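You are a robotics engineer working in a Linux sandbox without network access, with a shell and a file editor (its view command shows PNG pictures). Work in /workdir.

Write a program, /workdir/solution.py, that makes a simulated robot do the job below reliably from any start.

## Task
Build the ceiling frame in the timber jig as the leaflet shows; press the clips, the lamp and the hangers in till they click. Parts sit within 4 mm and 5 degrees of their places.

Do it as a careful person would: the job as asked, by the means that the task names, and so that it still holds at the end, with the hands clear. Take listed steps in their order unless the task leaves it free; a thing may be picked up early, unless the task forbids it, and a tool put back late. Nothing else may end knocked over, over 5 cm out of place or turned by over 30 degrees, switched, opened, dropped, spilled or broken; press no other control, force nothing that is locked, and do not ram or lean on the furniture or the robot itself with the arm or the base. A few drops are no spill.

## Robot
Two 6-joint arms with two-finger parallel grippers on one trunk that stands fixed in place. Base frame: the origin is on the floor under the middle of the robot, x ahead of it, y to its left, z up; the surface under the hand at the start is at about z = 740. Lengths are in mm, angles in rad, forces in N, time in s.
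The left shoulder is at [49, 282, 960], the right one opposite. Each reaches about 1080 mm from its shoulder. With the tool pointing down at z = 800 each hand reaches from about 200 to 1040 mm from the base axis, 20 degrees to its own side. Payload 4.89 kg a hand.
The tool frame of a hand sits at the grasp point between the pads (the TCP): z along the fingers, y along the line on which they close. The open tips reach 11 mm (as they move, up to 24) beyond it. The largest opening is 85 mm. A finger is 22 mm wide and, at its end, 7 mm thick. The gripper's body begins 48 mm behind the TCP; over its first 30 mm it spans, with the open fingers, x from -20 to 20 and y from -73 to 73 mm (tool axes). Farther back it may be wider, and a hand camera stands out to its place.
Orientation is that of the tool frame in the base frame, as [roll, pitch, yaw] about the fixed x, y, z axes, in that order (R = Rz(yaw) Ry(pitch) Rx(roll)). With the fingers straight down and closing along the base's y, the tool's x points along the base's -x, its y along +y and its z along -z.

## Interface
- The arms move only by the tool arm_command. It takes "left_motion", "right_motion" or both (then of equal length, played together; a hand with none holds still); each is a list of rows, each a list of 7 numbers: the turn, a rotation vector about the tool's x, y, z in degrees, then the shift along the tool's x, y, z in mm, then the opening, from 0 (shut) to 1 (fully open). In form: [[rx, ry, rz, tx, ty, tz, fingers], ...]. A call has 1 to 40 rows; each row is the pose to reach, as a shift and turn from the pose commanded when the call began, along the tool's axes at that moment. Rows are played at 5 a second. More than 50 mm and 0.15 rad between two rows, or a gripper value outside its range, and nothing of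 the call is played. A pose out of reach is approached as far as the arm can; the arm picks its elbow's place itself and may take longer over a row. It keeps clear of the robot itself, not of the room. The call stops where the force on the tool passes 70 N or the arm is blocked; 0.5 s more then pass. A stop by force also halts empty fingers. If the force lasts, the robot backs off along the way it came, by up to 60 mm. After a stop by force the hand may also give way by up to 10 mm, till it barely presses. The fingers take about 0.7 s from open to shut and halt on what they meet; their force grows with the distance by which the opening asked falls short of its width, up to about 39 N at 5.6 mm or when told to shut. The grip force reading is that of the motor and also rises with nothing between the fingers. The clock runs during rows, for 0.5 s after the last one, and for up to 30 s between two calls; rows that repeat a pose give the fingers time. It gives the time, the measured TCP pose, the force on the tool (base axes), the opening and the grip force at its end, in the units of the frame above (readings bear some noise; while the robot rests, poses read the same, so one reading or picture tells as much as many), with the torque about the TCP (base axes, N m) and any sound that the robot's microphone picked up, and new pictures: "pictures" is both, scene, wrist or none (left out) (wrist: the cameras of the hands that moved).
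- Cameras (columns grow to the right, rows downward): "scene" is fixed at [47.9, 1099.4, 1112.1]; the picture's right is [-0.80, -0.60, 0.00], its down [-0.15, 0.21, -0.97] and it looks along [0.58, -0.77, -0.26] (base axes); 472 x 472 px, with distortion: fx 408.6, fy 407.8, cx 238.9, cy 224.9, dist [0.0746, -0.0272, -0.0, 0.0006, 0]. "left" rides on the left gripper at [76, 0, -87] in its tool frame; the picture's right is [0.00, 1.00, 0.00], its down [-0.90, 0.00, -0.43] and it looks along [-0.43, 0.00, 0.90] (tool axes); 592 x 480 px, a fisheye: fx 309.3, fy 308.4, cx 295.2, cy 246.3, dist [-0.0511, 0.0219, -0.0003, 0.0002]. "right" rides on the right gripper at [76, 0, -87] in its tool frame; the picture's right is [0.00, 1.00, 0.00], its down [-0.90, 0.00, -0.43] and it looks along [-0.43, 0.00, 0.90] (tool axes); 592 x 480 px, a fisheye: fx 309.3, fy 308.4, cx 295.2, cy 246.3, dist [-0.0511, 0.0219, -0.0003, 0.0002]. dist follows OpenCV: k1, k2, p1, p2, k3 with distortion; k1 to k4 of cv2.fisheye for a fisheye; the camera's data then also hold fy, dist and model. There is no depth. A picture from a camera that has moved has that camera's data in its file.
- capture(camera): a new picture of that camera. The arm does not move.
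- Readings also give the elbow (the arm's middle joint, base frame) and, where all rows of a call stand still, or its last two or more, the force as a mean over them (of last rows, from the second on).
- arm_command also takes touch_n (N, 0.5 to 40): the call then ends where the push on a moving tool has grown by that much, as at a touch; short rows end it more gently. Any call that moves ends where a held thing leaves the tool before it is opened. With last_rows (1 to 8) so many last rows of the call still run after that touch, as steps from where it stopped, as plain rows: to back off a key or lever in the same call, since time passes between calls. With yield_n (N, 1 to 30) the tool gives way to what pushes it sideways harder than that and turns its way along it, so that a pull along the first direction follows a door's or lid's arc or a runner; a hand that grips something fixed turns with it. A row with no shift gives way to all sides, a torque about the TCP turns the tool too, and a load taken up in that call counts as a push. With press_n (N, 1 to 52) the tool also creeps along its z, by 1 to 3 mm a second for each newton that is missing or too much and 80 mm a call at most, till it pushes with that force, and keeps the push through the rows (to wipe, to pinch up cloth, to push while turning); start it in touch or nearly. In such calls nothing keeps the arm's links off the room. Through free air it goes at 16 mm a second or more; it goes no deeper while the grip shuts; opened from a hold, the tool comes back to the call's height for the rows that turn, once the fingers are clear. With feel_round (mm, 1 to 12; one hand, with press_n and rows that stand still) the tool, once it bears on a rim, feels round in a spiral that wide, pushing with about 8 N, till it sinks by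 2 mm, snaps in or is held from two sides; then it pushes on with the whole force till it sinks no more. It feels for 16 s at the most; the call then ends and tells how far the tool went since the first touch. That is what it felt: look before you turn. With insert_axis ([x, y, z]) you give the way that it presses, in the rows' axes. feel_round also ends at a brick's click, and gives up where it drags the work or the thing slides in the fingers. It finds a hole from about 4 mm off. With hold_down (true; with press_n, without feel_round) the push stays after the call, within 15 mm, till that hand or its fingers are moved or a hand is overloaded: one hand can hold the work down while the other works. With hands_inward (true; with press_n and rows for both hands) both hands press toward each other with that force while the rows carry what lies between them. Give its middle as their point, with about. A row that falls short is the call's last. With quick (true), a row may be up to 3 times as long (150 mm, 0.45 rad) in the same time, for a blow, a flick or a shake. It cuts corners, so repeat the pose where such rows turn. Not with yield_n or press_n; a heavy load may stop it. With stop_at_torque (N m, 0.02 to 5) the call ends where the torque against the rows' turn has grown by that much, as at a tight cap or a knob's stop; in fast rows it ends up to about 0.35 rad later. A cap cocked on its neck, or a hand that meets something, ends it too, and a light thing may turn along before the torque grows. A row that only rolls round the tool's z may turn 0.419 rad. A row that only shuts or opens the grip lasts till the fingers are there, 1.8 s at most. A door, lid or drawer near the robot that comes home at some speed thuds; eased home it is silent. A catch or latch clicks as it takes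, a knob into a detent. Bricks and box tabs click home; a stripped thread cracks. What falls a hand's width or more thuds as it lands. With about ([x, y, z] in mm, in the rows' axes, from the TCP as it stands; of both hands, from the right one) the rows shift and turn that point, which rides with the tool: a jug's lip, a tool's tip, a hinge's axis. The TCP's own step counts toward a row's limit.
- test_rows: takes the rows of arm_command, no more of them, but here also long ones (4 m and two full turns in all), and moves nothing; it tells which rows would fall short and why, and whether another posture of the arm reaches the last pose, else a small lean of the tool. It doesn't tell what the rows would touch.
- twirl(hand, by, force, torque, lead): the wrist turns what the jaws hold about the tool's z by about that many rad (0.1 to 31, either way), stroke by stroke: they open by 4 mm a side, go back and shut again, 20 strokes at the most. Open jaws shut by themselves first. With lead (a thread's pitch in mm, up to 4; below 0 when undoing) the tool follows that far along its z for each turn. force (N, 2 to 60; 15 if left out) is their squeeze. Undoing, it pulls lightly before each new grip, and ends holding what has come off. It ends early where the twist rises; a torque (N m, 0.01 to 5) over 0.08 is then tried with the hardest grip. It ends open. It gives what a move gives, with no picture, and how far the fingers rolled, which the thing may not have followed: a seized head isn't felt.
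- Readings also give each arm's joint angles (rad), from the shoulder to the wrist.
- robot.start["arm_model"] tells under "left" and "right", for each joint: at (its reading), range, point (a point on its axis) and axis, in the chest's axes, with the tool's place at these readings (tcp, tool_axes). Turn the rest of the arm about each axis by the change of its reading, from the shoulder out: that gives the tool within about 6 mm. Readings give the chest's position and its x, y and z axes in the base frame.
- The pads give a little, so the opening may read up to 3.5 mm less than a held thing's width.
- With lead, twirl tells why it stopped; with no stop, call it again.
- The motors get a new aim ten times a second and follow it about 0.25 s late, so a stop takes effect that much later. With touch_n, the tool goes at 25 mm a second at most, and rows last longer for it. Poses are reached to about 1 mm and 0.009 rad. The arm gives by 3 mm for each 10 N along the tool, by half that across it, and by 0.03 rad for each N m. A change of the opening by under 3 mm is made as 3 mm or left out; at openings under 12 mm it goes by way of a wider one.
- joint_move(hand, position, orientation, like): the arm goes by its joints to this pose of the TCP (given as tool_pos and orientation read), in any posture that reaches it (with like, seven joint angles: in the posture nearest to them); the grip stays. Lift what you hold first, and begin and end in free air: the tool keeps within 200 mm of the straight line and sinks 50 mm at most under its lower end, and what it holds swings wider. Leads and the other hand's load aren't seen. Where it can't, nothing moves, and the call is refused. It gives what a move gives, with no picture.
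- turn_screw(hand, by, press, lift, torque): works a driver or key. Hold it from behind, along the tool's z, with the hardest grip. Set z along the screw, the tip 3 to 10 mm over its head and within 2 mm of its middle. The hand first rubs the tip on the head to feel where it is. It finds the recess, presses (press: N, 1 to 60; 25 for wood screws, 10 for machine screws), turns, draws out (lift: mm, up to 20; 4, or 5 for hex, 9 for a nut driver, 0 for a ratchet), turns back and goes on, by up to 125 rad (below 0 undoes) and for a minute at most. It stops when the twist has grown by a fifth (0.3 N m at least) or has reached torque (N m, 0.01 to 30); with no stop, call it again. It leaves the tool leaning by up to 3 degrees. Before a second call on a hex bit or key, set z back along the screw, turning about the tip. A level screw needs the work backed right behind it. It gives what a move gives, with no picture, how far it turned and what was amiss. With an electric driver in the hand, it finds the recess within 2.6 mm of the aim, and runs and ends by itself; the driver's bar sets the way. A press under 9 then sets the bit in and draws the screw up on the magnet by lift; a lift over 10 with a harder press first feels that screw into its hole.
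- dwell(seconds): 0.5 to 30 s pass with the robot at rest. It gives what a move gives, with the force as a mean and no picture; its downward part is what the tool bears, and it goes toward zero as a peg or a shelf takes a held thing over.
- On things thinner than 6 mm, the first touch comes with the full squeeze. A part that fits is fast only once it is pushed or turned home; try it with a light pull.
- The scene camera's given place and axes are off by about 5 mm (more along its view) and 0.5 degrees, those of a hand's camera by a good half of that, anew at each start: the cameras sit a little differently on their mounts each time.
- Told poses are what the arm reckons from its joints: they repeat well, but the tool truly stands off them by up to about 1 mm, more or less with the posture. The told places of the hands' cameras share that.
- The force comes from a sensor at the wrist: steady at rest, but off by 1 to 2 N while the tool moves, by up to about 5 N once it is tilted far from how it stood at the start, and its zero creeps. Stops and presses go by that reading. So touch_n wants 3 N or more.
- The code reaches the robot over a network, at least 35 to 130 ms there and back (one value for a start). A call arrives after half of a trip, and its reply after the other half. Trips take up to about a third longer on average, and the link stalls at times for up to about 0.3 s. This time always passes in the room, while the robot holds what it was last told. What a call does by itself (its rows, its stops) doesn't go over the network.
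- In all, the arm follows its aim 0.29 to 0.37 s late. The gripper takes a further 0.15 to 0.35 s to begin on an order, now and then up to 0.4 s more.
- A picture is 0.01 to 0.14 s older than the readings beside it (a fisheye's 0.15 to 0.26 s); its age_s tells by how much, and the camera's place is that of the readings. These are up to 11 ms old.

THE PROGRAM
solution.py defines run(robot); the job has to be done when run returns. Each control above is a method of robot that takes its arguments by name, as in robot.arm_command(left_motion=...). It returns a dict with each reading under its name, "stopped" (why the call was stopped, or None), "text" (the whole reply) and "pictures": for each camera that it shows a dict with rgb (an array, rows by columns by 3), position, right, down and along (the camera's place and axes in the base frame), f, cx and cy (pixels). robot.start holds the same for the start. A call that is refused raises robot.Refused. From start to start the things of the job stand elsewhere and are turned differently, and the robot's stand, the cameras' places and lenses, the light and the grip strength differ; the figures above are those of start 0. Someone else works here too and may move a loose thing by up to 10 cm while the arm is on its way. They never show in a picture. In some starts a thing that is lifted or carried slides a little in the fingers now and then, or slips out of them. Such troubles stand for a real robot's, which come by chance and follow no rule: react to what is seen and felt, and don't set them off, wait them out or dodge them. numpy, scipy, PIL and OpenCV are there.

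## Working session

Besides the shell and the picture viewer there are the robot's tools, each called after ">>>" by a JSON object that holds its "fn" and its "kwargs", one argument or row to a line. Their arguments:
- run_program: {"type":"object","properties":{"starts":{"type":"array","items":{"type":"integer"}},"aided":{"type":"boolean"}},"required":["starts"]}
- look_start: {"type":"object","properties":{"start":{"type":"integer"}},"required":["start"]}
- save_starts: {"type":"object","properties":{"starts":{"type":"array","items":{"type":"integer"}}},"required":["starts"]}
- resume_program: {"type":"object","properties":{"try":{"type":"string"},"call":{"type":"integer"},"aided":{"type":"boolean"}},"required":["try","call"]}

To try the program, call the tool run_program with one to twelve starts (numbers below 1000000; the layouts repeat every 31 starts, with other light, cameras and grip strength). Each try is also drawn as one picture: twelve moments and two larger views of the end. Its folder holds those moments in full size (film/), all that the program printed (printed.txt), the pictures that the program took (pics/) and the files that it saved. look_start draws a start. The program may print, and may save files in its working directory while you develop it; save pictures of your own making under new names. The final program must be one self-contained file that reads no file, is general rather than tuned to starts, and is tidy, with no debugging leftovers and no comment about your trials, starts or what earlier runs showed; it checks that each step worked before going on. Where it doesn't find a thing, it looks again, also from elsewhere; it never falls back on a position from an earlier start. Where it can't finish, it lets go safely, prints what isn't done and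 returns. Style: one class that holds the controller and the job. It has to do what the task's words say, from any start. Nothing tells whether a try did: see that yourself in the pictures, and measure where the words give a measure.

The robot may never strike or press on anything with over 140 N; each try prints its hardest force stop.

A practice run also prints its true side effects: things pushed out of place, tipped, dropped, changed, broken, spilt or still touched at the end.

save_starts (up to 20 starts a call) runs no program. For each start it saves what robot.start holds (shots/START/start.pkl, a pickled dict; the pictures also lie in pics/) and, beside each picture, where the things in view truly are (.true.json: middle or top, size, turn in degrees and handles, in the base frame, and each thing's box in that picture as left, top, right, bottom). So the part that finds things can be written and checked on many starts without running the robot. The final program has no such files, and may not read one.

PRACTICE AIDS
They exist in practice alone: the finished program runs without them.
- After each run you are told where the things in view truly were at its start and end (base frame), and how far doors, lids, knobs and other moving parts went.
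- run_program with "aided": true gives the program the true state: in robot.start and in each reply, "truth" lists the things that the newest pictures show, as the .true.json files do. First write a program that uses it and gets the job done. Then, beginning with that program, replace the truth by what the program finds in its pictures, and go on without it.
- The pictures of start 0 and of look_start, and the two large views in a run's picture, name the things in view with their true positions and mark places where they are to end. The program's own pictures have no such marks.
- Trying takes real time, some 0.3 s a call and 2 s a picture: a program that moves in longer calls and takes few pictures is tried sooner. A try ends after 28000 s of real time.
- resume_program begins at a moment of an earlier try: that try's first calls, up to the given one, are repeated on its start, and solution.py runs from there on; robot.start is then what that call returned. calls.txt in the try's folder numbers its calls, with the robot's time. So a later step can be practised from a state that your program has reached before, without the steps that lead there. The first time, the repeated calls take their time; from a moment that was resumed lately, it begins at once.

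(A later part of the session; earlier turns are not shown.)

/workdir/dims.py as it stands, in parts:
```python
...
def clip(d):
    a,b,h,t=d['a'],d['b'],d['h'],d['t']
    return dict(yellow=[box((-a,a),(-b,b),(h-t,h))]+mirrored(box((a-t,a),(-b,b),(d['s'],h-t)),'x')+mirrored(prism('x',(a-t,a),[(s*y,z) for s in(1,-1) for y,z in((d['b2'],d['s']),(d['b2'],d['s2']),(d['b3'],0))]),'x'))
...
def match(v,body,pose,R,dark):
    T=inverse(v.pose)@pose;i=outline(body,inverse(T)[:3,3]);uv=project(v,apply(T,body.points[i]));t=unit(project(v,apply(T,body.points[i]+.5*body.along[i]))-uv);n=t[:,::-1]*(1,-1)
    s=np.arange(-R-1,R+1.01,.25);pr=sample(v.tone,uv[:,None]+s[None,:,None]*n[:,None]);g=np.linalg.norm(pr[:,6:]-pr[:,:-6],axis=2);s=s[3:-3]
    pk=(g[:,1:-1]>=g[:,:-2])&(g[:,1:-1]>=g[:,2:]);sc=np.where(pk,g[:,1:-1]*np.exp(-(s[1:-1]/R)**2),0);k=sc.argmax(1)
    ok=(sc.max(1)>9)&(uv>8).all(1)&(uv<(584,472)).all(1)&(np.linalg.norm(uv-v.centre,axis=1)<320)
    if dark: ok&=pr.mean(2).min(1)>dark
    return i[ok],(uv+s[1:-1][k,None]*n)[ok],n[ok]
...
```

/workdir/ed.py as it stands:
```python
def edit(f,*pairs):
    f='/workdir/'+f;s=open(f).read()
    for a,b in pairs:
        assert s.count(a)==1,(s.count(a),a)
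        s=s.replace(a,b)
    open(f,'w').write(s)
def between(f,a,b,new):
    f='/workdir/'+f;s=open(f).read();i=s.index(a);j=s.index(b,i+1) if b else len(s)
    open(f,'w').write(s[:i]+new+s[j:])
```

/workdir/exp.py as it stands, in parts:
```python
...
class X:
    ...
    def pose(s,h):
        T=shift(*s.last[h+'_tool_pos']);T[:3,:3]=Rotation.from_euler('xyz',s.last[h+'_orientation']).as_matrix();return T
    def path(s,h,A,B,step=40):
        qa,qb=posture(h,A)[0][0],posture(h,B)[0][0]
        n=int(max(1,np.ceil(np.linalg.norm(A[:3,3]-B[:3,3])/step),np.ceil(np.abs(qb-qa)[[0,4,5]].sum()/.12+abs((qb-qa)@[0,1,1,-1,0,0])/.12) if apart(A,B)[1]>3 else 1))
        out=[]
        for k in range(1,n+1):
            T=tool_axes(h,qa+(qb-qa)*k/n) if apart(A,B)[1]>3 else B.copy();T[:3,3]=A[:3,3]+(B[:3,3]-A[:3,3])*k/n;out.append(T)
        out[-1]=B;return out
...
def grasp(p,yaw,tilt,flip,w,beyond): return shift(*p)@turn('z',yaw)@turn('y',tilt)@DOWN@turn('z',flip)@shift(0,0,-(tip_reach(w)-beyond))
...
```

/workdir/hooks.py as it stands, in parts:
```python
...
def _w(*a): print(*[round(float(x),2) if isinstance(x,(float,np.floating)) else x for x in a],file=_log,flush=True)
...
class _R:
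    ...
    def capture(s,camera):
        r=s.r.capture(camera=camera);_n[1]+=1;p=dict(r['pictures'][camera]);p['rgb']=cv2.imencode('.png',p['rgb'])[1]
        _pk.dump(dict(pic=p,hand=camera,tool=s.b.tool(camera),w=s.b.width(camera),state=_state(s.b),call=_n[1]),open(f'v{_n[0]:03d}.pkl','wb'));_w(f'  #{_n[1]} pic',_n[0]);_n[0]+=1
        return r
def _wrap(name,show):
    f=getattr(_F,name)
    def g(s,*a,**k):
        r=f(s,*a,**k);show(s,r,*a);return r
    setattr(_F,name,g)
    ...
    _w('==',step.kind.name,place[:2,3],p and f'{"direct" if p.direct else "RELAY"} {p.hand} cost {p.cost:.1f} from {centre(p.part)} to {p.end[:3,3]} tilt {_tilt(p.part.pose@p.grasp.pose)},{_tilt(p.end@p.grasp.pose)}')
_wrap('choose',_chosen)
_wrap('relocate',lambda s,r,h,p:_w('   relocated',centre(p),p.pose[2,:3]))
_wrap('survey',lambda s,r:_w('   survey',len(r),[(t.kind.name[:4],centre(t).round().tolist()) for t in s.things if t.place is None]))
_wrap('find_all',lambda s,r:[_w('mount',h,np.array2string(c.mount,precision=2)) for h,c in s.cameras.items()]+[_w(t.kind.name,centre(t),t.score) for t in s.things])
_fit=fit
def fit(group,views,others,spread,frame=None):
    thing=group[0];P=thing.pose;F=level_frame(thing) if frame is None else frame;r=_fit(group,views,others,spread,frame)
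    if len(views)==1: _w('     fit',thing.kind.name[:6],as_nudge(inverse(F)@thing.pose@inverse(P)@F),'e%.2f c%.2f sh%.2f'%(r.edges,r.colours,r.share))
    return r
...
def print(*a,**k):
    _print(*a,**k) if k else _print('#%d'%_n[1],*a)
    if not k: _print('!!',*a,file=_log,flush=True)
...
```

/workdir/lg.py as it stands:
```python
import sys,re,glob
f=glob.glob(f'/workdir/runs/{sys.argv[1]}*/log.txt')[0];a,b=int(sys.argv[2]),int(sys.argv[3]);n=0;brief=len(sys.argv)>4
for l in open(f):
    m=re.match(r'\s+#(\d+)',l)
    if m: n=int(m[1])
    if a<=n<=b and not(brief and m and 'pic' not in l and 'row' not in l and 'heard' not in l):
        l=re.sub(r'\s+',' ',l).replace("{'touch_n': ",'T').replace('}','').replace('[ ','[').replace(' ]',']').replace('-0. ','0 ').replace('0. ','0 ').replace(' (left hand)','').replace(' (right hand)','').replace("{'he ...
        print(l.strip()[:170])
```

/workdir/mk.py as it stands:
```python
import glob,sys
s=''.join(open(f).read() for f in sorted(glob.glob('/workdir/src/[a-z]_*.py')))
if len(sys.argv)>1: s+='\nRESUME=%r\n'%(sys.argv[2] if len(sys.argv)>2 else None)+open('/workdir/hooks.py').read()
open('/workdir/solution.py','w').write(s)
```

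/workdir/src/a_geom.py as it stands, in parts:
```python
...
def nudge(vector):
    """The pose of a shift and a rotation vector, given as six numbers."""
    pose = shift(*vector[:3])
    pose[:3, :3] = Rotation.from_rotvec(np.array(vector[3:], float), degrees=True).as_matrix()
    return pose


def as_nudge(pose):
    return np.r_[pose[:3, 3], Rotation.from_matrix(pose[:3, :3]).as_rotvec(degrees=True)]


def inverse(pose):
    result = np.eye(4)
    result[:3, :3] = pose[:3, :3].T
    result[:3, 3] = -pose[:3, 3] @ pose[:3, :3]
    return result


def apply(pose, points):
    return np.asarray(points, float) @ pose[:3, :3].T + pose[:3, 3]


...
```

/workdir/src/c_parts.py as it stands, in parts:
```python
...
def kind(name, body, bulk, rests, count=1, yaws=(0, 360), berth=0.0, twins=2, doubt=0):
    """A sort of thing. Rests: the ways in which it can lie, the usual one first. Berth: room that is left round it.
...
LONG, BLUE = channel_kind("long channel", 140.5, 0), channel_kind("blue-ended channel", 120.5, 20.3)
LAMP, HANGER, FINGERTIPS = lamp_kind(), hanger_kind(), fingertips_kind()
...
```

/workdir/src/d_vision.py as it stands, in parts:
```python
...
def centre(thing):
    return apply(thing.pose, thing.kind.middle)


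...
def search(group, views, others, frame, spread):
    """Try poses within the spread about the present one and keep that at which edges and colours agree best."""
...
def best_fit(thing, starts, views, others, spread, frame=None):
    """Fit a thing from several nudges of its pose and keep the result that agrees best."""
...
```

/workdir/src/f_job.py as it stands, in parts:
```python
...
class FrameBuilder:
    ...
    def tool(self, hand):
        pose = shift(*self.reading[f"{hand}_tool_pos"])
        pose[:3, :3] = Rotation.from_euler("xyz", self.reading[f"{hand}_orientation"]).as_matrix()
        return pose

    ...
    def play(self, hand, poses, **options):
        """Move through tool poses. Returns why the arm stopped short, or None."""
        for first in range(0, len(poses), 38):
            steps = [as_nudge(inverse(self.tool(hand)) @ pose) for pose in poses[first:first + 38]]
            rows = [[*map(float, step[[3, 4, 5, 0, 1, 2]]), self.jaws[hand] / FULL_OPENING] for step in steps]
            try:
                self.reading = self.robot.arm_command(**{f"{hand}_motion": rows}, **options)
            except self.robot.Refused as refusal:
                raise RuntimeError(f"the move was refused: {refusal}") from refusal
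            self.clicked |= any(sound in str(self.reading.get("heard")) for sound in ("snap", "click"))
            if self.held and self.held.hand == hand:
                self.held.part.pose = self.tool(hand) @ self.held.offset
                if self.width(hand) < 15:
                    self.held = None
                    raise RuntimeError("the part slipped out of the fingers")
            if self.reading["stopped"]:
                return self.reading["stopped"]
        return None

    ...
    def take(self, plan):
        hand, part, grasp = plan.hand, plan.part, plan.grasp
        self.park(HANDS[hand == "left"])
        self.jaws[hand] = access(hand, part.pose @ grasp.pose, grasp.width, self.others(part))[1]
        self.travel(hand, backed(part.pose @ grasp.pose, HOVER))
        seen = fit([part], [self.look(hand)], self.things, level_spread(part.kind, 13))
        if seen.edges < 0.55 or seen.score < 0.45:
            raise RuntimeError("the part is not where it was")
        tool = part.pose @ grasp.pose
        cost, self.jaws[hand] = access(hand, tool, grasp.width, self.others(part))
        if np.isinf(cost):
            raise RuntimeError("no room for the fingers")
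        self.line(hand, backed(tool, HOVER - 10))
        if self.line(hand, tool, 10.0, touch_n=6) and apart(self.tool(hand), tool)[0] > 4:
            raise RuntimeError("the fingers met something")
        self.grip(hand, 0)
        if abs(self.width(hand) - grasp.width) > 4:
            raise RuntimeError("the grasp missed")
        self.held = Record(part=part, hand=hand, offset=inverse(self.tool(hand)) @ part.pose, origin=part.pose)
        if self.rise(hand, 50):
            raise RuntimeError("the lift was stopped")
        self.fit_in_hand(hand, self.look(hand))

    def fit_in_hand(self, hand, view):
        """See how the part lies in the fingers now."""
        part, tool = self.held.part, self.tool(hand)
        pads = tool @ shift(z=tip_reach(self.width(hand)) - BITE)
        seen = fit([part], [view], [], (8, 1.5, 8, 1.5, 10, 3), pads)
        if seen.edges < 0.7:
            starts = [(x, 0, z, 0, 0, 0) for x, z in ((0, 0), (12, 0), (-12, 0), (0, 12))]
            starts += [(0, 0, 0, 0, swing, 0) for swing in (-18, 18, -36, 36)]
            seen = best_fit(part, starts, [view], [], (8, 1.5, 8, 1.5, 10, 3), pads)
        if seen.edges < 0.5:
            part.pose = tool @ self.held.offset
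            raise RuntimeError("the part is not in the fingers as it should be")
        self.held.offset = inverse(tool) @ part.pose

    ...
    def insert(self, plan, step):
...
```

```bash
cd /workdir; export OMP_NUM_THREADS=1 OPENBLAS_NUM_THREADS=1; cat > e1.py <<'E'
from ed import *
edit('src/f_job.py',
('''                if self.width(hand) < 15:''','''                if self.width(hand) < self.held.width - 8 or "left the tool" in str(self.reading["stopped"]):'''),
('''        self.held = Record(part=part, hand=hand, offset=inverse(self.tool(hand)) @ part.pose, origin=part.pose)
''','''        squared = nudge(as_nudge(inverse(self.tool(hand)) @ tool) * (1, 0, 1, 0, 1, 0))
        self.held = Record(part=part, hand=hand, offset=squared @ inverse(grasp.pose), origin=part.pose,
                           width=grasp.width)
'''))
between('src/f_job.py','''        seen = fit([part], [view], [], (8, 1.5''','''        self.held.offset = inverse(tool) @ part.pose''',
'''        slid = Record(kind=part.kind, pose=part.pose)
        seen = fit([part], [view], [], (3, 3, 3, 0.5, 3, 1), pads)
        if seen.edges < (0.3 if part.kind is LAMP else 0.62):
            starts = [(x, 0, z, 0, 0, 0) for x in (-6, 0, 6) for z in (0, 6, 12)] + [(0, 0, 0, 0, a, 0) for a in (-9, 9)]
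            if best_fit(slid, starts, [view], [], (4, 3, 4, 0.5, 6, 1), pads).edges > seen.edges + 0.1:
                part.pose = slid.pose
''')
edit('hooks.py',
('''        r=s.r.capture(camera=camera);_n[1]+=1;''','''        r=s.r.capture(camera=camera);_n[1]+=1;s.b.truth=r.get('truth');'''),
('''call=_n[1]),open''','''call=_n[1],truth=s.b.truth),open'''),
('''_wrap('choose',_chosen)''','''_wrap('choose',_chosen)
def _inhand(s,r,h,v):
    p=s.held.part;T=[t for t in s.truth or [] if t['name']==p.kind.name]
    if T:
        t=min(T,key=lambda t:np.linalg.norm(t['centre']-centre(p)));R=s.tool(h)
        _w('     HELD true',apply(inverse(R),t['centre']),'mine',apply(inverse(R),centre(p)),'tilt',t['tilt'],round(np.degrees(np.arccos(p.pose[2,2].clip(-1,1)))),'yaw',t['yaw'],round(np.degrees(np.arctan2(p.pose[1,0],p.pose[0,0]))))
_wrap('fit_in_hand',_inhand)'''))
E
python e1.py; python mk.py dev; python -c "import solution" && rm -f log.txt; python - <<'E'
import sys;sys.path.insert(0,'/workdir')
from dv2 import *
for k in (LONG,BLUE): print(len(k.grasps),sorted({(round(g.pose[0,3]),g.cost) for g in k.grasps if g.pose[2,2]<-.999}))
E
```

```text
242 [(-70, 2.0), (-70, 2.5), (-56, 0.6), (-56, 1.1), (-40, 0.0), (-40, 0.5), (-20, 5.0), (-20, 5.5), (-4, 6.0), (-4, 6.5), (4, 6.0), (4, 6.5), (20, 5.0), (20, 5.5), (40, 0.0), (40, 0.5), (56, 0.6), (56, 1.1), (70, 2.0), (70, 2.5)]
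242 [(-45, 6.0), (-45, 6.5), (-30, 2.0), (-30, 2.5), (-20, 5.0), (-20, 5.5), (-15, 0.6), (-15, 1.1), (0, 0.0), (0, 0.5), (15, 0.6), (15, 1.1), (20, 5.0), (20, 5.5), (30, 2.0), (30, 2.5), (45, 6.0), (45, 6.5)]
```

>>> {"fn": "run_program", "kwargs": {
  "starts": [4,6,7,8,9,10],
  "aided": true
}}

```text
start 4: the program ran to its end; ended at 574 s after 285 calls; force stops 0; side effects: none; picture: runs/013_start4/film.png
truly, at the start (base frame, mm): long channel middle [798.0, 321.0, 753.0], turned -5.0 degrees; blue-ended channel middle [755.0, 612.0, 753.0], turned -86.0 degrees; long channel middle [821.0, 425.0, 753.0], turned -3.0 degrees; blue-ended channel middle [757.0, -141.0, 753.0], turned 171.0 degrees; lamp bracket middle [970.0, -170.0, 753.0], turned 127.0 degrees; cross clip middle [702.0, -253.0, 760.0], turned -176.0 degrees; cross clip middle [759.0, -421.0, 760.0], turned 162.0 degrees; ceiling hanger middle [1048.0, 537.0, 756.0], turned -124.0 degrees; cross clip middle [1011.0, -310.0, 760.0], turned -163.0 degrees; cross clip middle [849.0, -280.0, 760.0], turned -104.0 degrees; ceiling hanger middle [960.0, -426.0, 756.0], turned 114.0 degrees; spot lamp middle [661.0, -371.0, 767.0], turned -50.0 degrees
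truly, at the end (base frame, mm): long channel middle [765.0, 101.0, 765.0], turned 90.0 degrees; blue-ended channel middle [836.0, 176.0, 792.0], turned 180.0 degrees; long channel middle [905.0, 100.0, 765.0], turned 90.0 degrees; blue-ended channel middle [834.0, 26.0, 792.0], turned 180.0 degrees; lamp bracket middle [836.0, 102.0, 783.0], turned 90.0 degrees; cross clip middle [905.0, 175.0, 788.0], turned -90.0 degrees; cross clip middle [766.0, 176.0, 788.0], turned -90.0 degrees; ceiling hanger middle [834.0, 26.0, 852.0], turned -180.0 degrees; cross clip middle [765.0, 26.0, 788.0], turned 90.0 degrees; cross clip middle [905.0, 25.0, 788.0], turned -90.0 degrees; ceiling hanger middle [836.0, 176.0, 852.0], turned 180.0 degrees; spot lamp middle [836.0, 102.0, 795.0], turned -135.0 degrees
#184 lamp bracket: the part slipped out of the fingers; looking again
#209 spot lamp: the part is not where it was; looking again
#217 spot lamp: the part is not where it was; looking again

start 6: the program ran to its end; ended at 103 s after 38 calls; force stops 0; side effects: none; picture: runs/013_start6/film.png
truly, at the start (base frame, mm): long channel middle [736.0, 373.0, 753.0], turned 3.0 degrees; blue-ended channel middle [674.0, 660.0, 753.0], turned 51.0 degrees; long channel middle [816.0, 470.0, 753.0], turned 179.0 degrees; blue-ended channel middle [702.0, -70.0, 753.0], turned -3.0 degrees; lamp bracket middle [872.0, -215.0, 753.0], turned 104.0 degrees; cross clip middle [769.0, -363.0, 760.0], turned -156.0 degrees; cross clip middle [678.0, -265.0, 760.0], turned 38.0 degrees; ceiling hanger middle [878.0, 627.0, 756.0], turned -110.0 degrees; cross clip middle [644.0, -158.0, 760.0], turned -85.0 degrees; cross clip middle [667.0, -384.0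, 760.0], turned 71.0 degrees; ceiling hanger middle [757.0, -216.0, 756.0], turned 77.0 degrees; spot lamp middle [577.0, -254.0, 767.0], turned 108.0 degrees
truly, at the end (base frame, mm): long channel middle [736.0, 373.0, 753.0], turned 3.0 degrees; blue-ended channel middle [674.0, 660.0, 753.0], turned 51.0 degrees; long channel middle [816.0, 470.0, 753.0], turned 179.0 degrees; blue-ended channel middle [702.0, -70.0, 753.0], turned -3.0 degrees; lamp bracket middle [872.0, -215.0, 753.0], turned 104.0 degrees; cross clip middle [769.0, -363.0, 760.0], turned -156.0 degrees; cross clip middle [678.0, -265.0, 760.0], turned 38.0 degrees; ceiling hanger middle [878.0, 627.0, 756.0], turned -110.0 degrees; cross clip middle [644.0, -158.0, 760.0], turned -85.0 degrees; cross clip middle [667.0, -384.0, 760.0], turned 71.0 degrees; ceiling hanger middle [757.0, -216.0, 756.0], turned 77.0 degrees; spot lamp middle [577.0, -254.0, 767.0], turned 108.0 degrees
#38 Stopped: not found: jig, leaflet. Not done: long channel, long channel, blue-ended channel, blue-ended channel, cross clip, cross clip, cross clip, cross clip, lamp bracket, spot lamp, ceiling hanger, ceiling hanger

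start 7: the program ran to its end; ended at 105 s after 38 calls; force stops 0; side effects: none; picture: runs/013_start7/film.png
truly, at the start (base frame, mm): long channel middle [631.0, 267.0, 753.0], turned -3.0 degrees; blue-ended channel middle [651.0, 540.0, 753.0], turned 176.0 degrees; long channel middle [654.0, 377.0, 753.0], turned 169.0 degrees; blue-ended channel middle [632.0, -175.0, 753.0], turned -5.0 degrees; lamp bracket middle [747.0, -275.0, 753.0], turned -87.0 degrees; cross clip middle [566.0, -374.0, 760.0], turned -83.0 degrees; cross clip middle [552.0, -480.0, 760.0], turned 6.0 degrees; ceiling hanger middle [872.0, 293.0, 756.0], turned -57.0 degrees; cross clip middle [633.0, -273.0, 760.0], turned -100.0 degrees; cross clip middle [731.0, -417.0, 760.0], turned -114.0 degrees; ceiling hanger middle [858.0, -249.0, 756.0], turned 108.0 degrees; spot lamp middle [919.0, -386.0, 767.0], turned 49.0 degrees
truly, at the end (base frame, mm): long channel middle [631.0, 267.0, 753.0], turned -3.0 degrees; blue-ended channel middle [651.0, 540.0, 753.0], turned 176.0 degrees; long channel middle [654.0, 377.0, 753.0], turned 169.0 degrees; blue-ended channel middle [632.0, -175.0, 753.0], turned -5.0 degrees; lamp bracket middle [747.0, -275.0, 753.0], turned -87.0 degrees; cross clip middle [566.0, -374.0, 760.0], turned -83.0 degrees; cross clip middle [552.0, -480.0, 760.0], turned 6.0 degrees; ceiling hanger middle [872.0, 293.0, 756.0], turned -57.0 degrees; cross clip middle [633.0, -273.0, 760.0], turned -100.0 degrees; cross clip middle [731.0, -417.0, 760.0], turned -114.0 degrees; ceiling hanger middle [858.0, -249.0, 756.0], turned 108.0 degrees; spot lamp middle [919.0, -386.0, 767.0], turned 49.0 degrees
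#38 Stopped: not found: leaflet, blue-ended channel. Not done: long channel, long channel, blue-ended channel, blue-ended channel, cross clip, cross clip, cross clip, cross clip, lamp bracket, spot lamp, ceiling hanger, ceiling hanger

start 8: the program ran to its end; ended at 1096 s after 604 calls; force stops 0; side effects: none; picture: runs/013_start8/film.png
truly, at the start (base frame, mm): long channel middle [851.0, 269.0, 753.0], turned -6.0 degrees; blue-ended channel middle [777.0, 501.0, 753.0], turned 165.0 degrees; long channel middle [783.0, 379.0, 753.0], turned 4.0 degrees; blue-ended channel middle [812.0, -166.0, 753.0], turned 1.0 degrees; lamp bracket middle [912.0, -302.0, 753.0], turned -76.0 degrees; cross clip middle [683.0, -390.0, 760.0], turned -176.0 degrees; cross clip middle [903.0, -481.0, 760.0], turned -167.0 degrees; ceiling hanger middle [1005.0, 514.0, 756.0], turned 47.0 degrees; cross clip middle [721.0, -262.0, 760.0], turned 109.0 degrees; cross clip middle [796.0, -460.0, 760.0], turned -139.0 degrees; ceiling hanger middle [801.0, -359.0, 756.0], turned 17.0 degrees; spot lamp middle [1033.0, -230.0, 767.0], turned -17.0 degrees
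truly, at the end (base frame, mm): long channel middle [765.0, 50.0, 765.0], turned 90.0 degrees; blue-ended channel middle [1173.0, 384.0, 755.0], turned -37.0 degrees; long channel middle [905.0, 49.0, 765.0], turned -90.0 degrees; blue-ended channel middle [835.0, -26.0, 792.0], turned 0.0 degrees; lamp bracket middle [836.0, 49.0, 783.0], turned -91.0 degrees; cross clip middle [765.0, -25.0, 788.0], turned -90.0 degrees; cross clip middle [1076.0, 351.0, 760.0], turned 134.0 degrees; ceiling hanger middle [1013.0, 536.0, 756.0], turned 129.0 degrees; cross clip middle [1067.0, 470.0, 767.0], turned -134.0 degrees; cross clip middle [905.0, -26.0, 788.0], turned -90.0 degrees; ceiling hanger middle [801.0, -359.0, 756.0], turned 17.0 degrees; spot lamp middle [836.0, 49.0, 795.0], turned -106.0 degrees
#209 spot lamp: the part is not where it was; looking again
#313 ceiling hanger: the part does not go home; looking again
#407 ceiling hanger: the part does not go home; looking again
#501 ceiling hanger: the part does not go home; looking again
#595 ceiling hanger: the part does not go home; looking again
#604 level_frame(thing) if frame is None else frame;r=_fit(group,views,others,spread,frame)
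                                                                                   ~~~~^^^^^^^^^^^^^^^^^^^^^^^^^^^^^^^^^
  File "solution.py", line 552, in fit
    return agreement(group, views, others)
  File "solution.py", line 586, in agreement
    colours = np.exp(np.average([np.log(group.mean() + 0.02) for group in groups], weights=[len(group) ** 0.5 for group in groups]))
                     ~~~~~~~~~~^^^^^^^^^^^^^^^^^^^^^^^^^^^^^^^^^^^^^^^^^^^^^^^^^^^^^^^^^^^^^^^^^^^^^^^^^^^^^^^^^^^^^^^^^^^^^^^^^^^^
    raise ZeroDivisionError(
        "Weights sum to zero, can't be normalized")
ZeroDivisionError: Weights sum to zero, can't be normalized

start 9: the program ran to its end; ended at 780 s after 442 calls; force stops 0; side effects: none; picture: runs/013_start9/film.png
truly, at the start (base frame, mm): long channel middle [711.0, 425.0, 753.0], turned 2.0 degrees; blue-ended channel middle [775.0, 641.0, 753.0], turned 18.0 degrees; long channel middle [702.0, 518.0, 753.0], turned -2.0 degrees; blue-ended channel middle [682.0, -14.0, 753.0], turned 0.0 degrees; lamp bracket middle [902.0, -115.0, 753.0], turned -72.0 degrees; cross clip middle [591.0, -104.0, 760.0], turned 140.0 degrees; cross clip middle [594.0, -224.0, 760.0], turned 13.0 degrees; ceiling hanger middle [942.0, 473.0, 756.0], turned -15.0 degrees; cross clip middle [728.0, -129.0, 760.0], turned -101.0 degrees; cross clip middle [684.0, -217.0, 760.0], turned -91.0 degrees; ceiling hanger middle [887.0, -304.0, 756.0], turned -124.0 degrees; spot lamp middle [702.0, -310.0, 767.0], turned 45.0 degrees
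truly, at the end (base frame, mm): long channel middle [666.0, 201.0, 765.0], turned -90.0 degrees; blue-ended channel middle [734.0, 275.0, 792.0], turned 0.0 degrees; long channel middle [805.0, 200.0, 765.0], turned 90.0 degrees; blue-ended channel middle [735.0, 125.0, 792.0], turned 0.0 degrees; lamp bracket middle [737.0, 201.0, 783.0], turned -90.0 degrees; cross clip middle [805.0, 275.0, 788.0], turned 90.0 degrees; cross clip middle [805.0, 125.0, 788.0], turned 90.0 degrees; ceiling hanger middle [734.0, 275.0, 852.0], turned 180.0 degrees; cross clip middle [665.0, 276.0, 788.0], turned -90.0 degrees; cross clip middle [666.0, 126.0, 788.0], turned -90.0 degrees; ceiling hanger middle [1011.0, -189.0, 756.0], turned 151.0 degrees; spot lamp middle [737.0, 201.0, 795.0], turned -131.0 degrees
#71 long channel: the part does not go home; looking again
#171 cross clip: the part slipped out of the fingers; looking again
#278 cross clip: the part does not go home; looking again
#370 ceiling hanger: the part slipped out of the fingers; looking again
#442 Stopped: a ceiling hanger could not be seated. Not done: ceiling hanger

start 10: the program ran to its end; ended at 441 s after 249 calls; force stops 0; side effects: cf bridge is still touched; picture: runs/013_start10/film.png
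truly, at the start (base frame, mm): long channel middle [736.0, 268.0, 753.0], turned 1.0 degrees; blue-ended channel middle [735.0, 454.0, 753.0], turned -1.0 degrees; long channel middle [752.0, 356.0, 753.0], turned -4.0 degrees; blue-ended channel middle [708.0, -191.0, 753.0], turned -3.0 degrees; lamp bracket middle [1030.0, -274.0, 753.0], turned 155.0 degrees; cross clip middle [678.0, -473.0, 760.0], turned -64.0 degrees; cross clip middle [630.0, -355.0, 760.0], turned -67.0 degrees; ceiling hanger middle [985.0, 464.0, 756.0], turned 173.0 degrees; cross clip middle [810.0, -302.0, 760.0], turned -32.0 degrees; cross clip middle [976.0, -451.0, 760.0], turned 81.0 degrees; ceiling hanger middle [1033.0, -134.0, 756.0], turned -7.0 degrees; spot lamp middle [817.0, -491.0, 767.0], turned -88.0 degrees
truly, at the end (base frame, mm): long channel middle [856.0, 51.0, 765.0], turned 90.0 degrees; blue-ended channel middle [785.0, 125.0, 792.0], turned 0.0 degrees; long channel middle [715.0, 49.0, 765.0], turned -90.0 degrees; blue-ended channel middle [786.0, -25.0, 792.0], turned 0.0 degrees; lamp bracket middle [392.0, -619.0, 1042.0], turned -177.0 degrees; cross clip middle [715.0, 124.0, 788.0], turned -90.0 degrees; cross clip middle [716.0, -26.0, 788.0], turned -90.0 degrees; ceiling hanger middle [985.0, 464.0, 756.0], turned 173.0 degrees; cross clip middle [856.0, -24.0, 788.0], turned -90.0 degrees; cross clip middle [856.0, 126.0, 788.0], turned 90.0 degrees; ceiling hanger middle [1033.0, -134.0, 756.0], turned -7.0 degrees; spot lamp middle [817.0, -491.0, 767.0], turned -88.0 degrees
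#248 lamp bracket: the part does not go home; looking again
#248 Stopped: no free way. Not done: lamp bracket, spot lamp, ceiling hanger, ceiling hanger
```

```bash
cd /workdir; cat > held.py <<'E'
import sys,re,glob,numpy as np
for run in sys.argv[1:]:
    f=glob.glob(f'/workdir/runs/{run}*/log.txt')[0];print('=====',run);cur=None;n=0;first=None
    for l in open(f):
        m=re.match(r'\s+#(\d+)',l)
        if m: n=int(m[1])
        if l.startswith('=='): cur=l[3:10];first=None
        if l.startswith('!!'): print(n,l.strip()[:90])
        m=re.search(r'HELD true \[(.*?)\] mine \[(.*?)\] tilt (\S+) (\S+) yaw (\S+) (\S+)',l)
        if m:
            a,b=[np.array(m[i].split(),float) for i in (1,2)];t=float(m[3]),float(m[4]);dy=(float(m[5])-float(m[6])+90)%180-90
            if first is None: first=a
            if np.abs(a-b).max()>2.2 or np.abs(a-first).max()>2.8 or abs(t[0]-t[1])>2.5: print(n,cur,'moved',(a-first).round(1),'err',(b-a).round(1),'tilt',t,'dyaw',dy)
            first=a
E
python held.py 013_start4 013_start8 013_start9 013_start10
```

```text
===== 013_start4
95 cross c moved [ 1.1 -1.   6.7] err [-0.8  0.1  0. ] tilt (1.0, 1.0) dyaw 0.0
134 cross c moved [2.9 0.5 6.6] err [-0.5  0.   0.6] tilt (1.0, 1.0) dyaw 0.0
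153 cross c moved [0.3 0.7 2.9] err [0.5 0.8 0.3] tilt (4.0, 3.0) dyaw 0.0
184 !! lamp bracket: the part slipped out of the fingers; looking again
209 !! spot lamp: the part is not where it was; looking again
217 !! spot lamp: the part is not where it was; looking again
===== 013_start8
45 long ch moved [ 0.7  0.2 -1. ] err [-2.6 -1.2  0. ] tilt (0.0, 0.0) dyaw 0.0
66 long ch moved [ 0.5 -0.1 -0.8] err [-2.7 -1.5 -0.8] tilt (2.0, 1.0) dyaw 0.0
141 cross c moved [0. 0. 0.] err [-2.8  0.4  0.1] tilt (0.0, 0.0) dyaw 0.0
179 cross c moved [0. 0. 0.] err [-3.1  1.1  0.1] tilt (0.0, 0.0) dyaw 0.0
181 cross c moved [-0.5  0.3  4.8] err [-1.3  0.3  0.5] tilt (2.0, 2.0) dyaw 0.0
198 lamp br moved [0. 0. 0.] err [-2.7  1.7 -1.2] tilt (0.0, 0.0) dyaw 1.0
200 lamp br moved [-2.2  0.8  2.7] err [-2.7  1.6 -0.8] tilt (4.0, 4.0) dyaw 0.0
209 !! spot lamp: the part is not where it was; looking again
224 spot la moved [-0.2  0.1 -0.3] err [-2.8  1.7 -0.9] tilt (0.0, 0.0) dyaw 0.0
246 ceiling moved [-1.6 -0.8  4.5] err [ 1.9  0.1 -3.5] tilt (1.0, 0.0) dyaw 0.0
258 ceiling moved [-4.7 -0.3 -3.6] err [ 1.8  0.6 -1.6] tilt (2.0, 0.0) dyaw 0.0
279 ceiling moved [ 1.3 -0.2 -2.2] err [ 2.5  1.3 -2.9] tilt (3.0, 8.0) dyaw 0.0
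281 ceiling moved [-0.1  0.4  0.6] err [ 2.1  1.  -3.8] tilt (5.0, 0.0) dyaw 0.0
292 ceiling moved [ 1.5  0.3 -3. ] err [ 0.3  0.6 -0.4] tilt (0.0, 0.0) dyaw 0.0
313 !! ceiling hanger: the part does not go home; looking again
331 ceiling moved [ 2.7 -0.2  3. ] err [ 0.4  0.2 -0.7] tilt (1.0, 0.0) dyaw 0.0
407 !! ceiling hanger: the part does not go home; looking again
425 ceiling moved [ 1.6 -0.5  5.3] err [ 1.4  0.2 -3.6] tilt (2.0, 0.0) dyaw 0.0
438 ceiling moved [-0.1  0.3 -0.2] err [ 1.7  0.1 -3. ] tilt (2.0, 1.0) dyaw 0.0
451 ceiling moved [-0.3 -0.5 -0.2] err [ 1.8  0.7 -2.4] tilt (2.0, 1.0) dyaw 0.0
477 ceiling moved [ 0.4 -0.5  0. ] err [ 1.2  0.8 -1.9] tilt (3.0, 0.0) dyaw 0.0
490 ceiling moved [-0.4  0.7 -0.2] err [ 1.5  0.2 -1.6] tilt (3.0, 0.0) dyaw 0.0
501 !! ceiling hanger: the part does not go home; looking again
595 !! ceiling hanger: the part does not go home; looking again
604 !! level_frame(thing) if frame is None else frame;r=_fit(group,views,others,spread,frame)
===== 013_start9
29 long ch moved [-1.4 -0.6  6.6] err [ 6.6  0.1 -0.5] tilt (1.0, 1.0) dyaw 0.0
31 long ch moved [-0.6  0.4  0.6] err [ 7.2  0.  -1.2] tilt (0.0, 0.0) dyaw 0.0
38 long ch moved [ 0.1 -0.8 -0.5] err [6.9 0.5 0.2] tilt (3.0, 2.0) dyaw 0.0
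45 long ch moved [ 0.5  0.1 -0.2] err [6.2 0.7 0.9] tilt (3.0, 2.0) dyaw 0.0
52 long ch moved [-0.5  0.6  0.4] err [6.6 0.1 0.6] tilt (2.0, 1.0) dyaw 0.0
59 long ch moved [ 0.5 -0.4  0.2] err [5.9 0.4 0.7] tilt (2.0, 1.0) dyaw 0.0
66 long ch moved [-0.3 -0.3 -0.3] err [6.  0.5 1.4] tilt (3.0, 1.0) dyaw 0.0
71 !! long channel: the part does not go home; looking again
119 blue-en moved [0. 0. 0.] err [-2.3 -0.3 -0.5] tilt (0.0, 0.0) dyaw 0.0
153 cross c moved [ 1.5 -0.1  0.1] err [-2.4 -1.1  0.4] tilt (0.0, 0.0) dyaw 0.0
170 cross c moved [0. 0. 0.] err [-3.4 -1.2 -0.3] tilt (0.0, 0.0) dyaw 0.0
171 !! cross clip: the part slipped out of the fingers; looking again
203 cross c moved [0. 0. 0.] err [-3.6  0.5 -0.3] tilt (0.0, 0.0) dyaw 0.0
205 cross c moved [0.1 1.7 3.2] err [-4.2 -0.9 -3.5] tilt (1.0, 9.0) dyaw 0.0
207 cross c moved [-0.9  0.2  0.6] err [-3.3 -0.9 -4.1] tilt (8.0, 0.0) dyaw 0.0
214 cross c moved [ 1.6  0.4 -1.3] err [-6.3 -1.5 -3.5] tilt (12.0, 1.0) dyaw 0.0
228 cross c moved [ 11.1  -0.8 -22.6] err [-17.7  -0.7  19. ] tilt (15.0, 1.0) dyaw 1.0
241 cross c moved [-0.3  0.  -0.2] err [-17.6  -0.7  19.1] tilt (16.0, 0.0) dyaw 0.0
254 cross c moved [ 0.8  0.  -0.3] err [-18.7  -0.7  19.2] tilt (17.0, 0.0) dyaw 1.0
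267 cross c moved [-0.1  0.1 -0.6] err [-18.5  -0.8  19.9] tilt (16.0, 1.0) dyaw 0.0
278 !! cross clip: the part does not go home; looking again
352 spot la moved [ 0.2 -0.2  0.9] err [ 0.8 -0.7 -2.4] tilt (1.0, 0.0) dyaw 4.0
370 !! ceiling hanger: the part slipped out of the fingers; looking again
413 ceiling moved [-5.3 -0.4 -5.4] err [-0.7 -0.2  2.5] tilt (2.0, 2.0) dyaw 0.0
442 !! Stopped: a ceiling hanger could not be seated. Not done: ceiling hanger
===== 013_start10
80 long ch moved [0.6 0.7 0.4] err [-0.2 -2.5 -0.3] tilt (0.0, 0.0) dyaw -1.0
96 blue-en moved [-0.1 -0.1  6.3] err [-0.6 -0.1  0.1] tilt (1.0, 0.0) dyaw 0.0
129 cross c moved [ 1.1 -0.9  3.1] err [ 0.3  0.8 -0.7] tilt (1.0, 1.0) dyaw 0.0
241 lamp br moved [-1.3  0.7 -0.1] err [ 0.4 -2.1 -0.4] tilt (17.0, 14.0) dyaw 3.0
248 !! lamp bracket: the part does not go home; looking again
248 !! Stopped: no free way. Not done: lamp bracket, spot lamp, ceiling hanger, ceiling hanger
```

```bash
cd /workdir; python lg.py 013_start8 228 330 | grep -v "^fit ceil" | cut -c1-130 | head -130
```

```text
#228 t437 r 5 [832. 40.1 825.5] F [-3.6 -0.8 13.3] w 44.0
#229 t438 r 3 [831.6 40 824.4] F [-4.7 -1.1 18.5] w 44.0 'snap'
#230 t440 r 3 [831.7 40.2 824.6] F [-0.8 -0.9 -2.5] w 44.0
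#231 t441 r 1 [831.8 40.4 823.7] F [-0.1 -0.8 -3.5] w 54.0
#232 t442 r 2 [831.6 40.4 878.4] F [0.1 -1.5 -3.1] w 54.0
#233 t444 r 2 [831.8 40.3 878.7] F [0.1 -1.4 -2.9] w 54.0
#234 pic 54
fit jig [-0.8 -2.8 -0.3 0 0 0.] e0.76 c0.43 sh0.84
fit spot l [-0.9 -0.1 0 0 0 0.] e0.81 c0.95 sh1.00
* seated [-0.9 -0.1 0 0 0 0.] 0.81
== ceiling hanger [0 75.] direct left cost 5.1 from [1009.2 512.6 756.] to [836.2 123.4 792.3] tilt 45,45
#235 t453 r 38 [429.7 -571.1 1045.6] F [-0.3 -1. -0.5] w 54.0
#236 t455 r 5 [400.8 -620.2 1060.] F [-0.4 -1.2 -0.5] w 54.0
#237 t463 l 38 [1020.4 503.3 824.8] F [-2.3 0.2 1.6] w 56.4
#238 t464 l 1 [1021.1 503.5 825.6] F [-2. 0.6 1.8] w 56.4
#239 pic 55
#240 t465 l 1 [1017.6 505.4 815.3] F [-2.1 0.4 2.1] w 56.4
#241 t468 l 5 T6 [1018.5 504.7 770.3] F [-2. 0.2 2.] w 56.4
#242 t470 l 1 [1018.4 504.7 770.3] F [-2.5 0.1 2.3] w 32.0
#243 t471 l 2 [1018.3 504.6 819.9] F [-2.4 0.6 0.9] w 32.0
#244 pic 56
HELD true [-20.8 0.5 -1.1] mine [-20.2 -0.5 -0.1] tilt 90 90 yaw -5.0 116
#245 t479 l 34 [822.7 123.4 877.6] F [-1.9 1.1 1.] w 32.0
#246 pic 57
HELD true [-22.4 -0.3 3.4] mine [-20.5 -0.2 -0.1] tilt 1 0 yaw 180.0 0
fit jig [-0.6 1.6 0.1 0.1 0 0.1] e0.81 c0.55 sh0.87
#247 t481 l 2 [822.2 125.3 868.] F [-2. 1.1 1.5] w 32.0
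#248 t482 l 3 T6 [820.6 125.8 856.3] F [-1.8 0.8 1.6] w 32.0
#249 t484 l 8 T6 [820.9 125.6 839.1] F [-1.1 0.4 3.3] w 32.0 row 8: touch
* touch [-0.3 0.3 1.4]
#250 t486 l 6 [820.6 125.4 838.9] F [-2.9 1.5 19.9] w 32.0
#251 t488 l 3 [821.6 125.3 837.9] F [-1.7 1.8 24.9] w 32.0
#252 t489 l 3 [821.3 125.5 837.5] F [-2.3 3.7 30.6] w 32.0
#253 t491 l 3 [821.4 125.4 832.6] F [-2.3 3. 30.2] w 32.0
#254 t492 l 3 [821.4 125.3 832.3] F [-2.8 3.3 36.7] w 32.0
#255 t494 l 5 [821.3 125.3 833.4] F [-1. 1.2 4.9] w 32.0
#256 t496 l 7 [821.4 125.2 862.6] F [-1.6 0.7 0.6] w 32.0
#257 t498 l 3 [821.9 123.7 877.8] F [-1.9 0.4 1.2] w 32.0
#258 pic 58
HELD true [-27.1 -0.6 -0.2] mine [-25.3 0 -1.8] tilt 2 0 yaw 180.0 0
fit jig [-0.6 1.8 -0.1 0.1 0 0.1] e0.79 c0.51 sh0.87
#259 t500 l 2 [818.5 125.4 862.8] F [-1.4 0.6 1.8] w 32.0
#260 t501 l 3 T6 [819.3 125.5 851.6] F [-1.8 0.7 1.8] w 32.0
#261 t504 l 8 T6 [819.6 125.6 834.] F [-1.8 0.9 3.6] w 32.0 row 8: touch
* touch [0.6 0.2 1.2]
#262 t506 l 6 [819.1 125.3 832.5] F [-0.8 1.5 18.1] w 32.0
#263 t507 l 3 [819.2 125.3 832.5] F [-3.2 2.1 25.7] w 32.0
#264 t508 l 3 [819.2 125.3 832.4] F [-4.1 2.3 31.4] w 32.0
#265 t510 l 3 [819.1 125.3 832.2] F [-2.5 3.4 37.7] w 32.0
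#266 t512 l 6 [820 125.5 833.] F [-1. 0.5 4.8] w 32.0
#267 t514 l 6 [819.4 125.4 857.2] F [-1.7 0.6 -0.9] w 32.0 'snap, pop, pop'
#268 t515 l 3 [819.3 123.8 873.8] F [-1.9 1.4 -1.3] w 32.0
#269 pic 59
HELD true [-26.8 -0.7 -0.2] mine [-25.5 0.1 -1.5] tilt 1 0 yaw 180.0 0
fit jig [0 1.6 -0.5 0.1 0 0.] e0.36 c0.17 sh0.84
#270 t517 l 2 [820.9 122.7 862.5] F [-1.5 0.6 -1.1] w 32.0
#271 t518 l 3 T6 [821.2 123.7 852.5] F [-1.6 0.9 -1.1] w 32.0
#272 t520 l 9 T6 [820.2 123.4 846.3] F [-4.7 0.5 -0.3] w 32.0 row 5: touch
* touch [-1.2 0 13.3]
#273 t522 l 7 T13 [821.1 123.5 841.3] F [-1.9 1.2 -1.3] w 32.0 row 6: touch
* touch [-0.3 0.1 8.3]
#274 t524 l 9 [821.4 123.9 838.2] F [-4.5 2.9 24.] w 32.0
#275 t526 l 3 [821.3 123.9 838.] F [-4.8 3.6 31.] w 32.0
#276 t528 l 5 [821.4 123.9 839.] F [-1.7 1.1 1.2] w 32.0
#277 t529 l 5 [822.1 123.4 858.5] F [-1.9 1. -2.1] w 32.0
#278 t531 l 3 [819.7 123. 873.2] F [-1.9 0.8 -0.9] w 32.0
#279 pic 60
HELD true [-25.5 -0.9 -2.4] mine [-23. 0.4 -5.3] tilt 3 8 yaw 180.0 0
#280 t533 l 4 [820.6 123.6 874.2] F [-1.2 0.7 -1.6] w 32.0
#281 pic 61
HELD true [-25.6 -0.5 -1.8] mine [-23.5 0.5 -5.6] tilt 5 0 yaw 180.0 0
fit jig [0.4 1.7 -0.1 0.1 0 -0.] e0.39 c0.27 sh0.87
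#282 t535 l 2 [819.3 122.7 863.4] F [-1.3 0.6 -1.8] w 32.0
#283 t536 l 3 T6 [818.7 123.3 853.3] F [-1.2 2.5 -0.5] w 32.0
#284 t538 l 9 T6 [818.1 123.2 841.1] F [-1.6 1.3 -1.1] w 32.0 row 7: touch
* touch [-0.7 0.2 7.5]
#285 t541 l 9 [819.2 124. 838.2] F [-1.5 7.6 22.4] w 32.0
#286 t542 l 3 [818.9 124.3 833.5] F [-3. 7.3 20.6] w 32.0
#287 t544 l 3 [818.8 124.3 833.5] F [-2.8 7.8 27.6] w 32.0
#288 t545 l 3 [818.8 124.3 833.4] F [-4.2 8.2 34.] w 32.0
#289 t547 l 6 [818.8 124.4 834.4] F [0 5.1 -0.5] w 32.0
#290 t549 l 6 [818.9 121.6 858.9] F [-1.3 0.5 -1.9] w 32.0
#291 t550 l 3 [820.6 123.3 873.7] F [-0.8 1.2 -2.3] w 32.0
#292 pic 62
HELD true [-24.1 -0.2 -4.8] mine [-23.8 0.4 -5.2] tilt 0 0 yaw 180.0 0
fit jig [0.4 1.7 0 0.1 0 -0.] e0.40 c0.23 sh0.87
#293 t552 l 2 [820.6 124.5 863.9] F [-1.2 0.8 -1.3] w 32.0
#294 t554 l 3 T6 [819.9 125.5 852.] F [-1.1 0.6 -2.] w 32.0
#295 t556 l 8 T6 [820.1 125. 834.2] F [-1.8 1. 0.4] w 32.0 row 8: touch
* touch [-0.2 -0.1 0.4]
#296 t558 l 5 [819.9 125. 833.7] F [-3.6 1.4 15.1] w 32.0
#297 t560 l 3 [820.1 124.9 833.6] F [-5.3 2.3 21.9] w 32.0
#298 t561 l 3 [820 124.8 833.5] F [-5.5 2.9 28.9] w 32.0
#299 t562 l 3 [820 124.8 833.4] F [-6.9 3.8 35.6] w 32.0
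#300 t564 l 6 [820.2 124.8 833.8] F [-1.9 0.7 2.1] w 32.0
#301 t566 l 6 [821.5 125.6 858.5] F [-1.3 1.1 -1.9] w 32.0
#302 t568 l 3 [820.1 122.8 874.3] F [-1.3 0.8 -2.] w 32.0
#303 pic 63
HELD true [-24.1 -0.8 -4.2] mine [-23.9 0.4 -4.8] tilt 1 0 yaw 180.0 0
fit jig [0.3 1.7 -0.2 0.1 0 0.] e0.38 c0.26 sh0.87
#304 t570 l 2 [819.8 121.1 863.9] F [-1.5 1.2 -1.1] w 32.0
#305 t571 l 3 T6 [819.8 120.7 853.] F [-1.3 0.8 -1.7] w 32.0
#306 t573 l 8 T6 [820.1 122.2 844.3] F [-1.9 3.7 -0.9] w 32.0 row 5: touch
* touch [0.2 1.2 10.2]
#307 t575 l 6 T13 [820.1 124.1 837.9] F [-2.1 1.6 0.3] w 32.0 row 6: touch
* touch [0.2 3.1 3.8]
#308 t577 l 7 [819.6 124.3 833.9] F [-5.6 5.5 15.9] w 32.0
#309 t578 l 3 [819.6 124.3 833.9] F [-5.8 5.5 23.] w 32.0
#310 t580 l 3 [819.6 124.4 833.8] F [-5.3 3.8 29.5] w 32.0
#311 t581 l 3 [819.6 124.4 833.6] F [-7. 4.7 35.8] w 32.0
#312 t583 l 6 [820.1 124. 834.3] F [-2.7 3.7 1.6] w 32.0
#313 t585 l 6 [820.2 120.6 859.3] F [-1.4 1. -2.3] w 32.0
!! ceiling hanger: the part does not go home; looking again
#314 t593 l 35 [1022.1 503. 822.5] F [-2.3 0.3 1.7] w 32.0 'pop'
#315 t594 l 2 [1020.3 505.3 799.6] F [-2. 2.1 12.3] w 32.0
#316 t595 l 9 T4 [1020.9 504.4 800.2] F [-3.6 1.3 3.4] w 32.0 row 2: touch
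#317 t597 l 1 [1020.9 503.6 799.2] F [-3.8 1.3 2.4] w 42.0
#318 t598 l 2 [1021.2 503.6 853.3] F [-2.7 1.2 2.2] w 42.0
#319 t606 l 35 [964.7 511.4 925.1] F [-0.3 0.4 0.4] w 85.2
#320 pic 64
#321 t609 l 12 [965.3 511.1 924.4] F [-0.7 0 0.4] w 85.2
#322 pic 65
relocated [1005.3 546.2 756.] [-1. 0 0.]
== ceiling hanger [0 75.] direct left cost 5.4 from [1005.3 546.2 756.] to [836.2 123.4 792.3] tilt 45,45
#323 t616 l 20 [1012.1 533.9 825.5] F [-1.9 -0.3 1.9] w 56.4
#324 pic 66
#325 t617 l 1 [1011.8 532.2 815.7] F [-2.2 -0.4 2.1] w 56.4
#326 t620 l 5 T6 [1011.6 533.5 770.2] F [-2.5 0.1 1.8] w 56.4
#327 t621 l 1 [1011.5 533.4 770.1] F [-2.3 -0.5 1.7] w 32.0
#328 t623 l 2 [1011.5 533.1 819.1] F [-2.7 -0.2 0.] w 32.0
```

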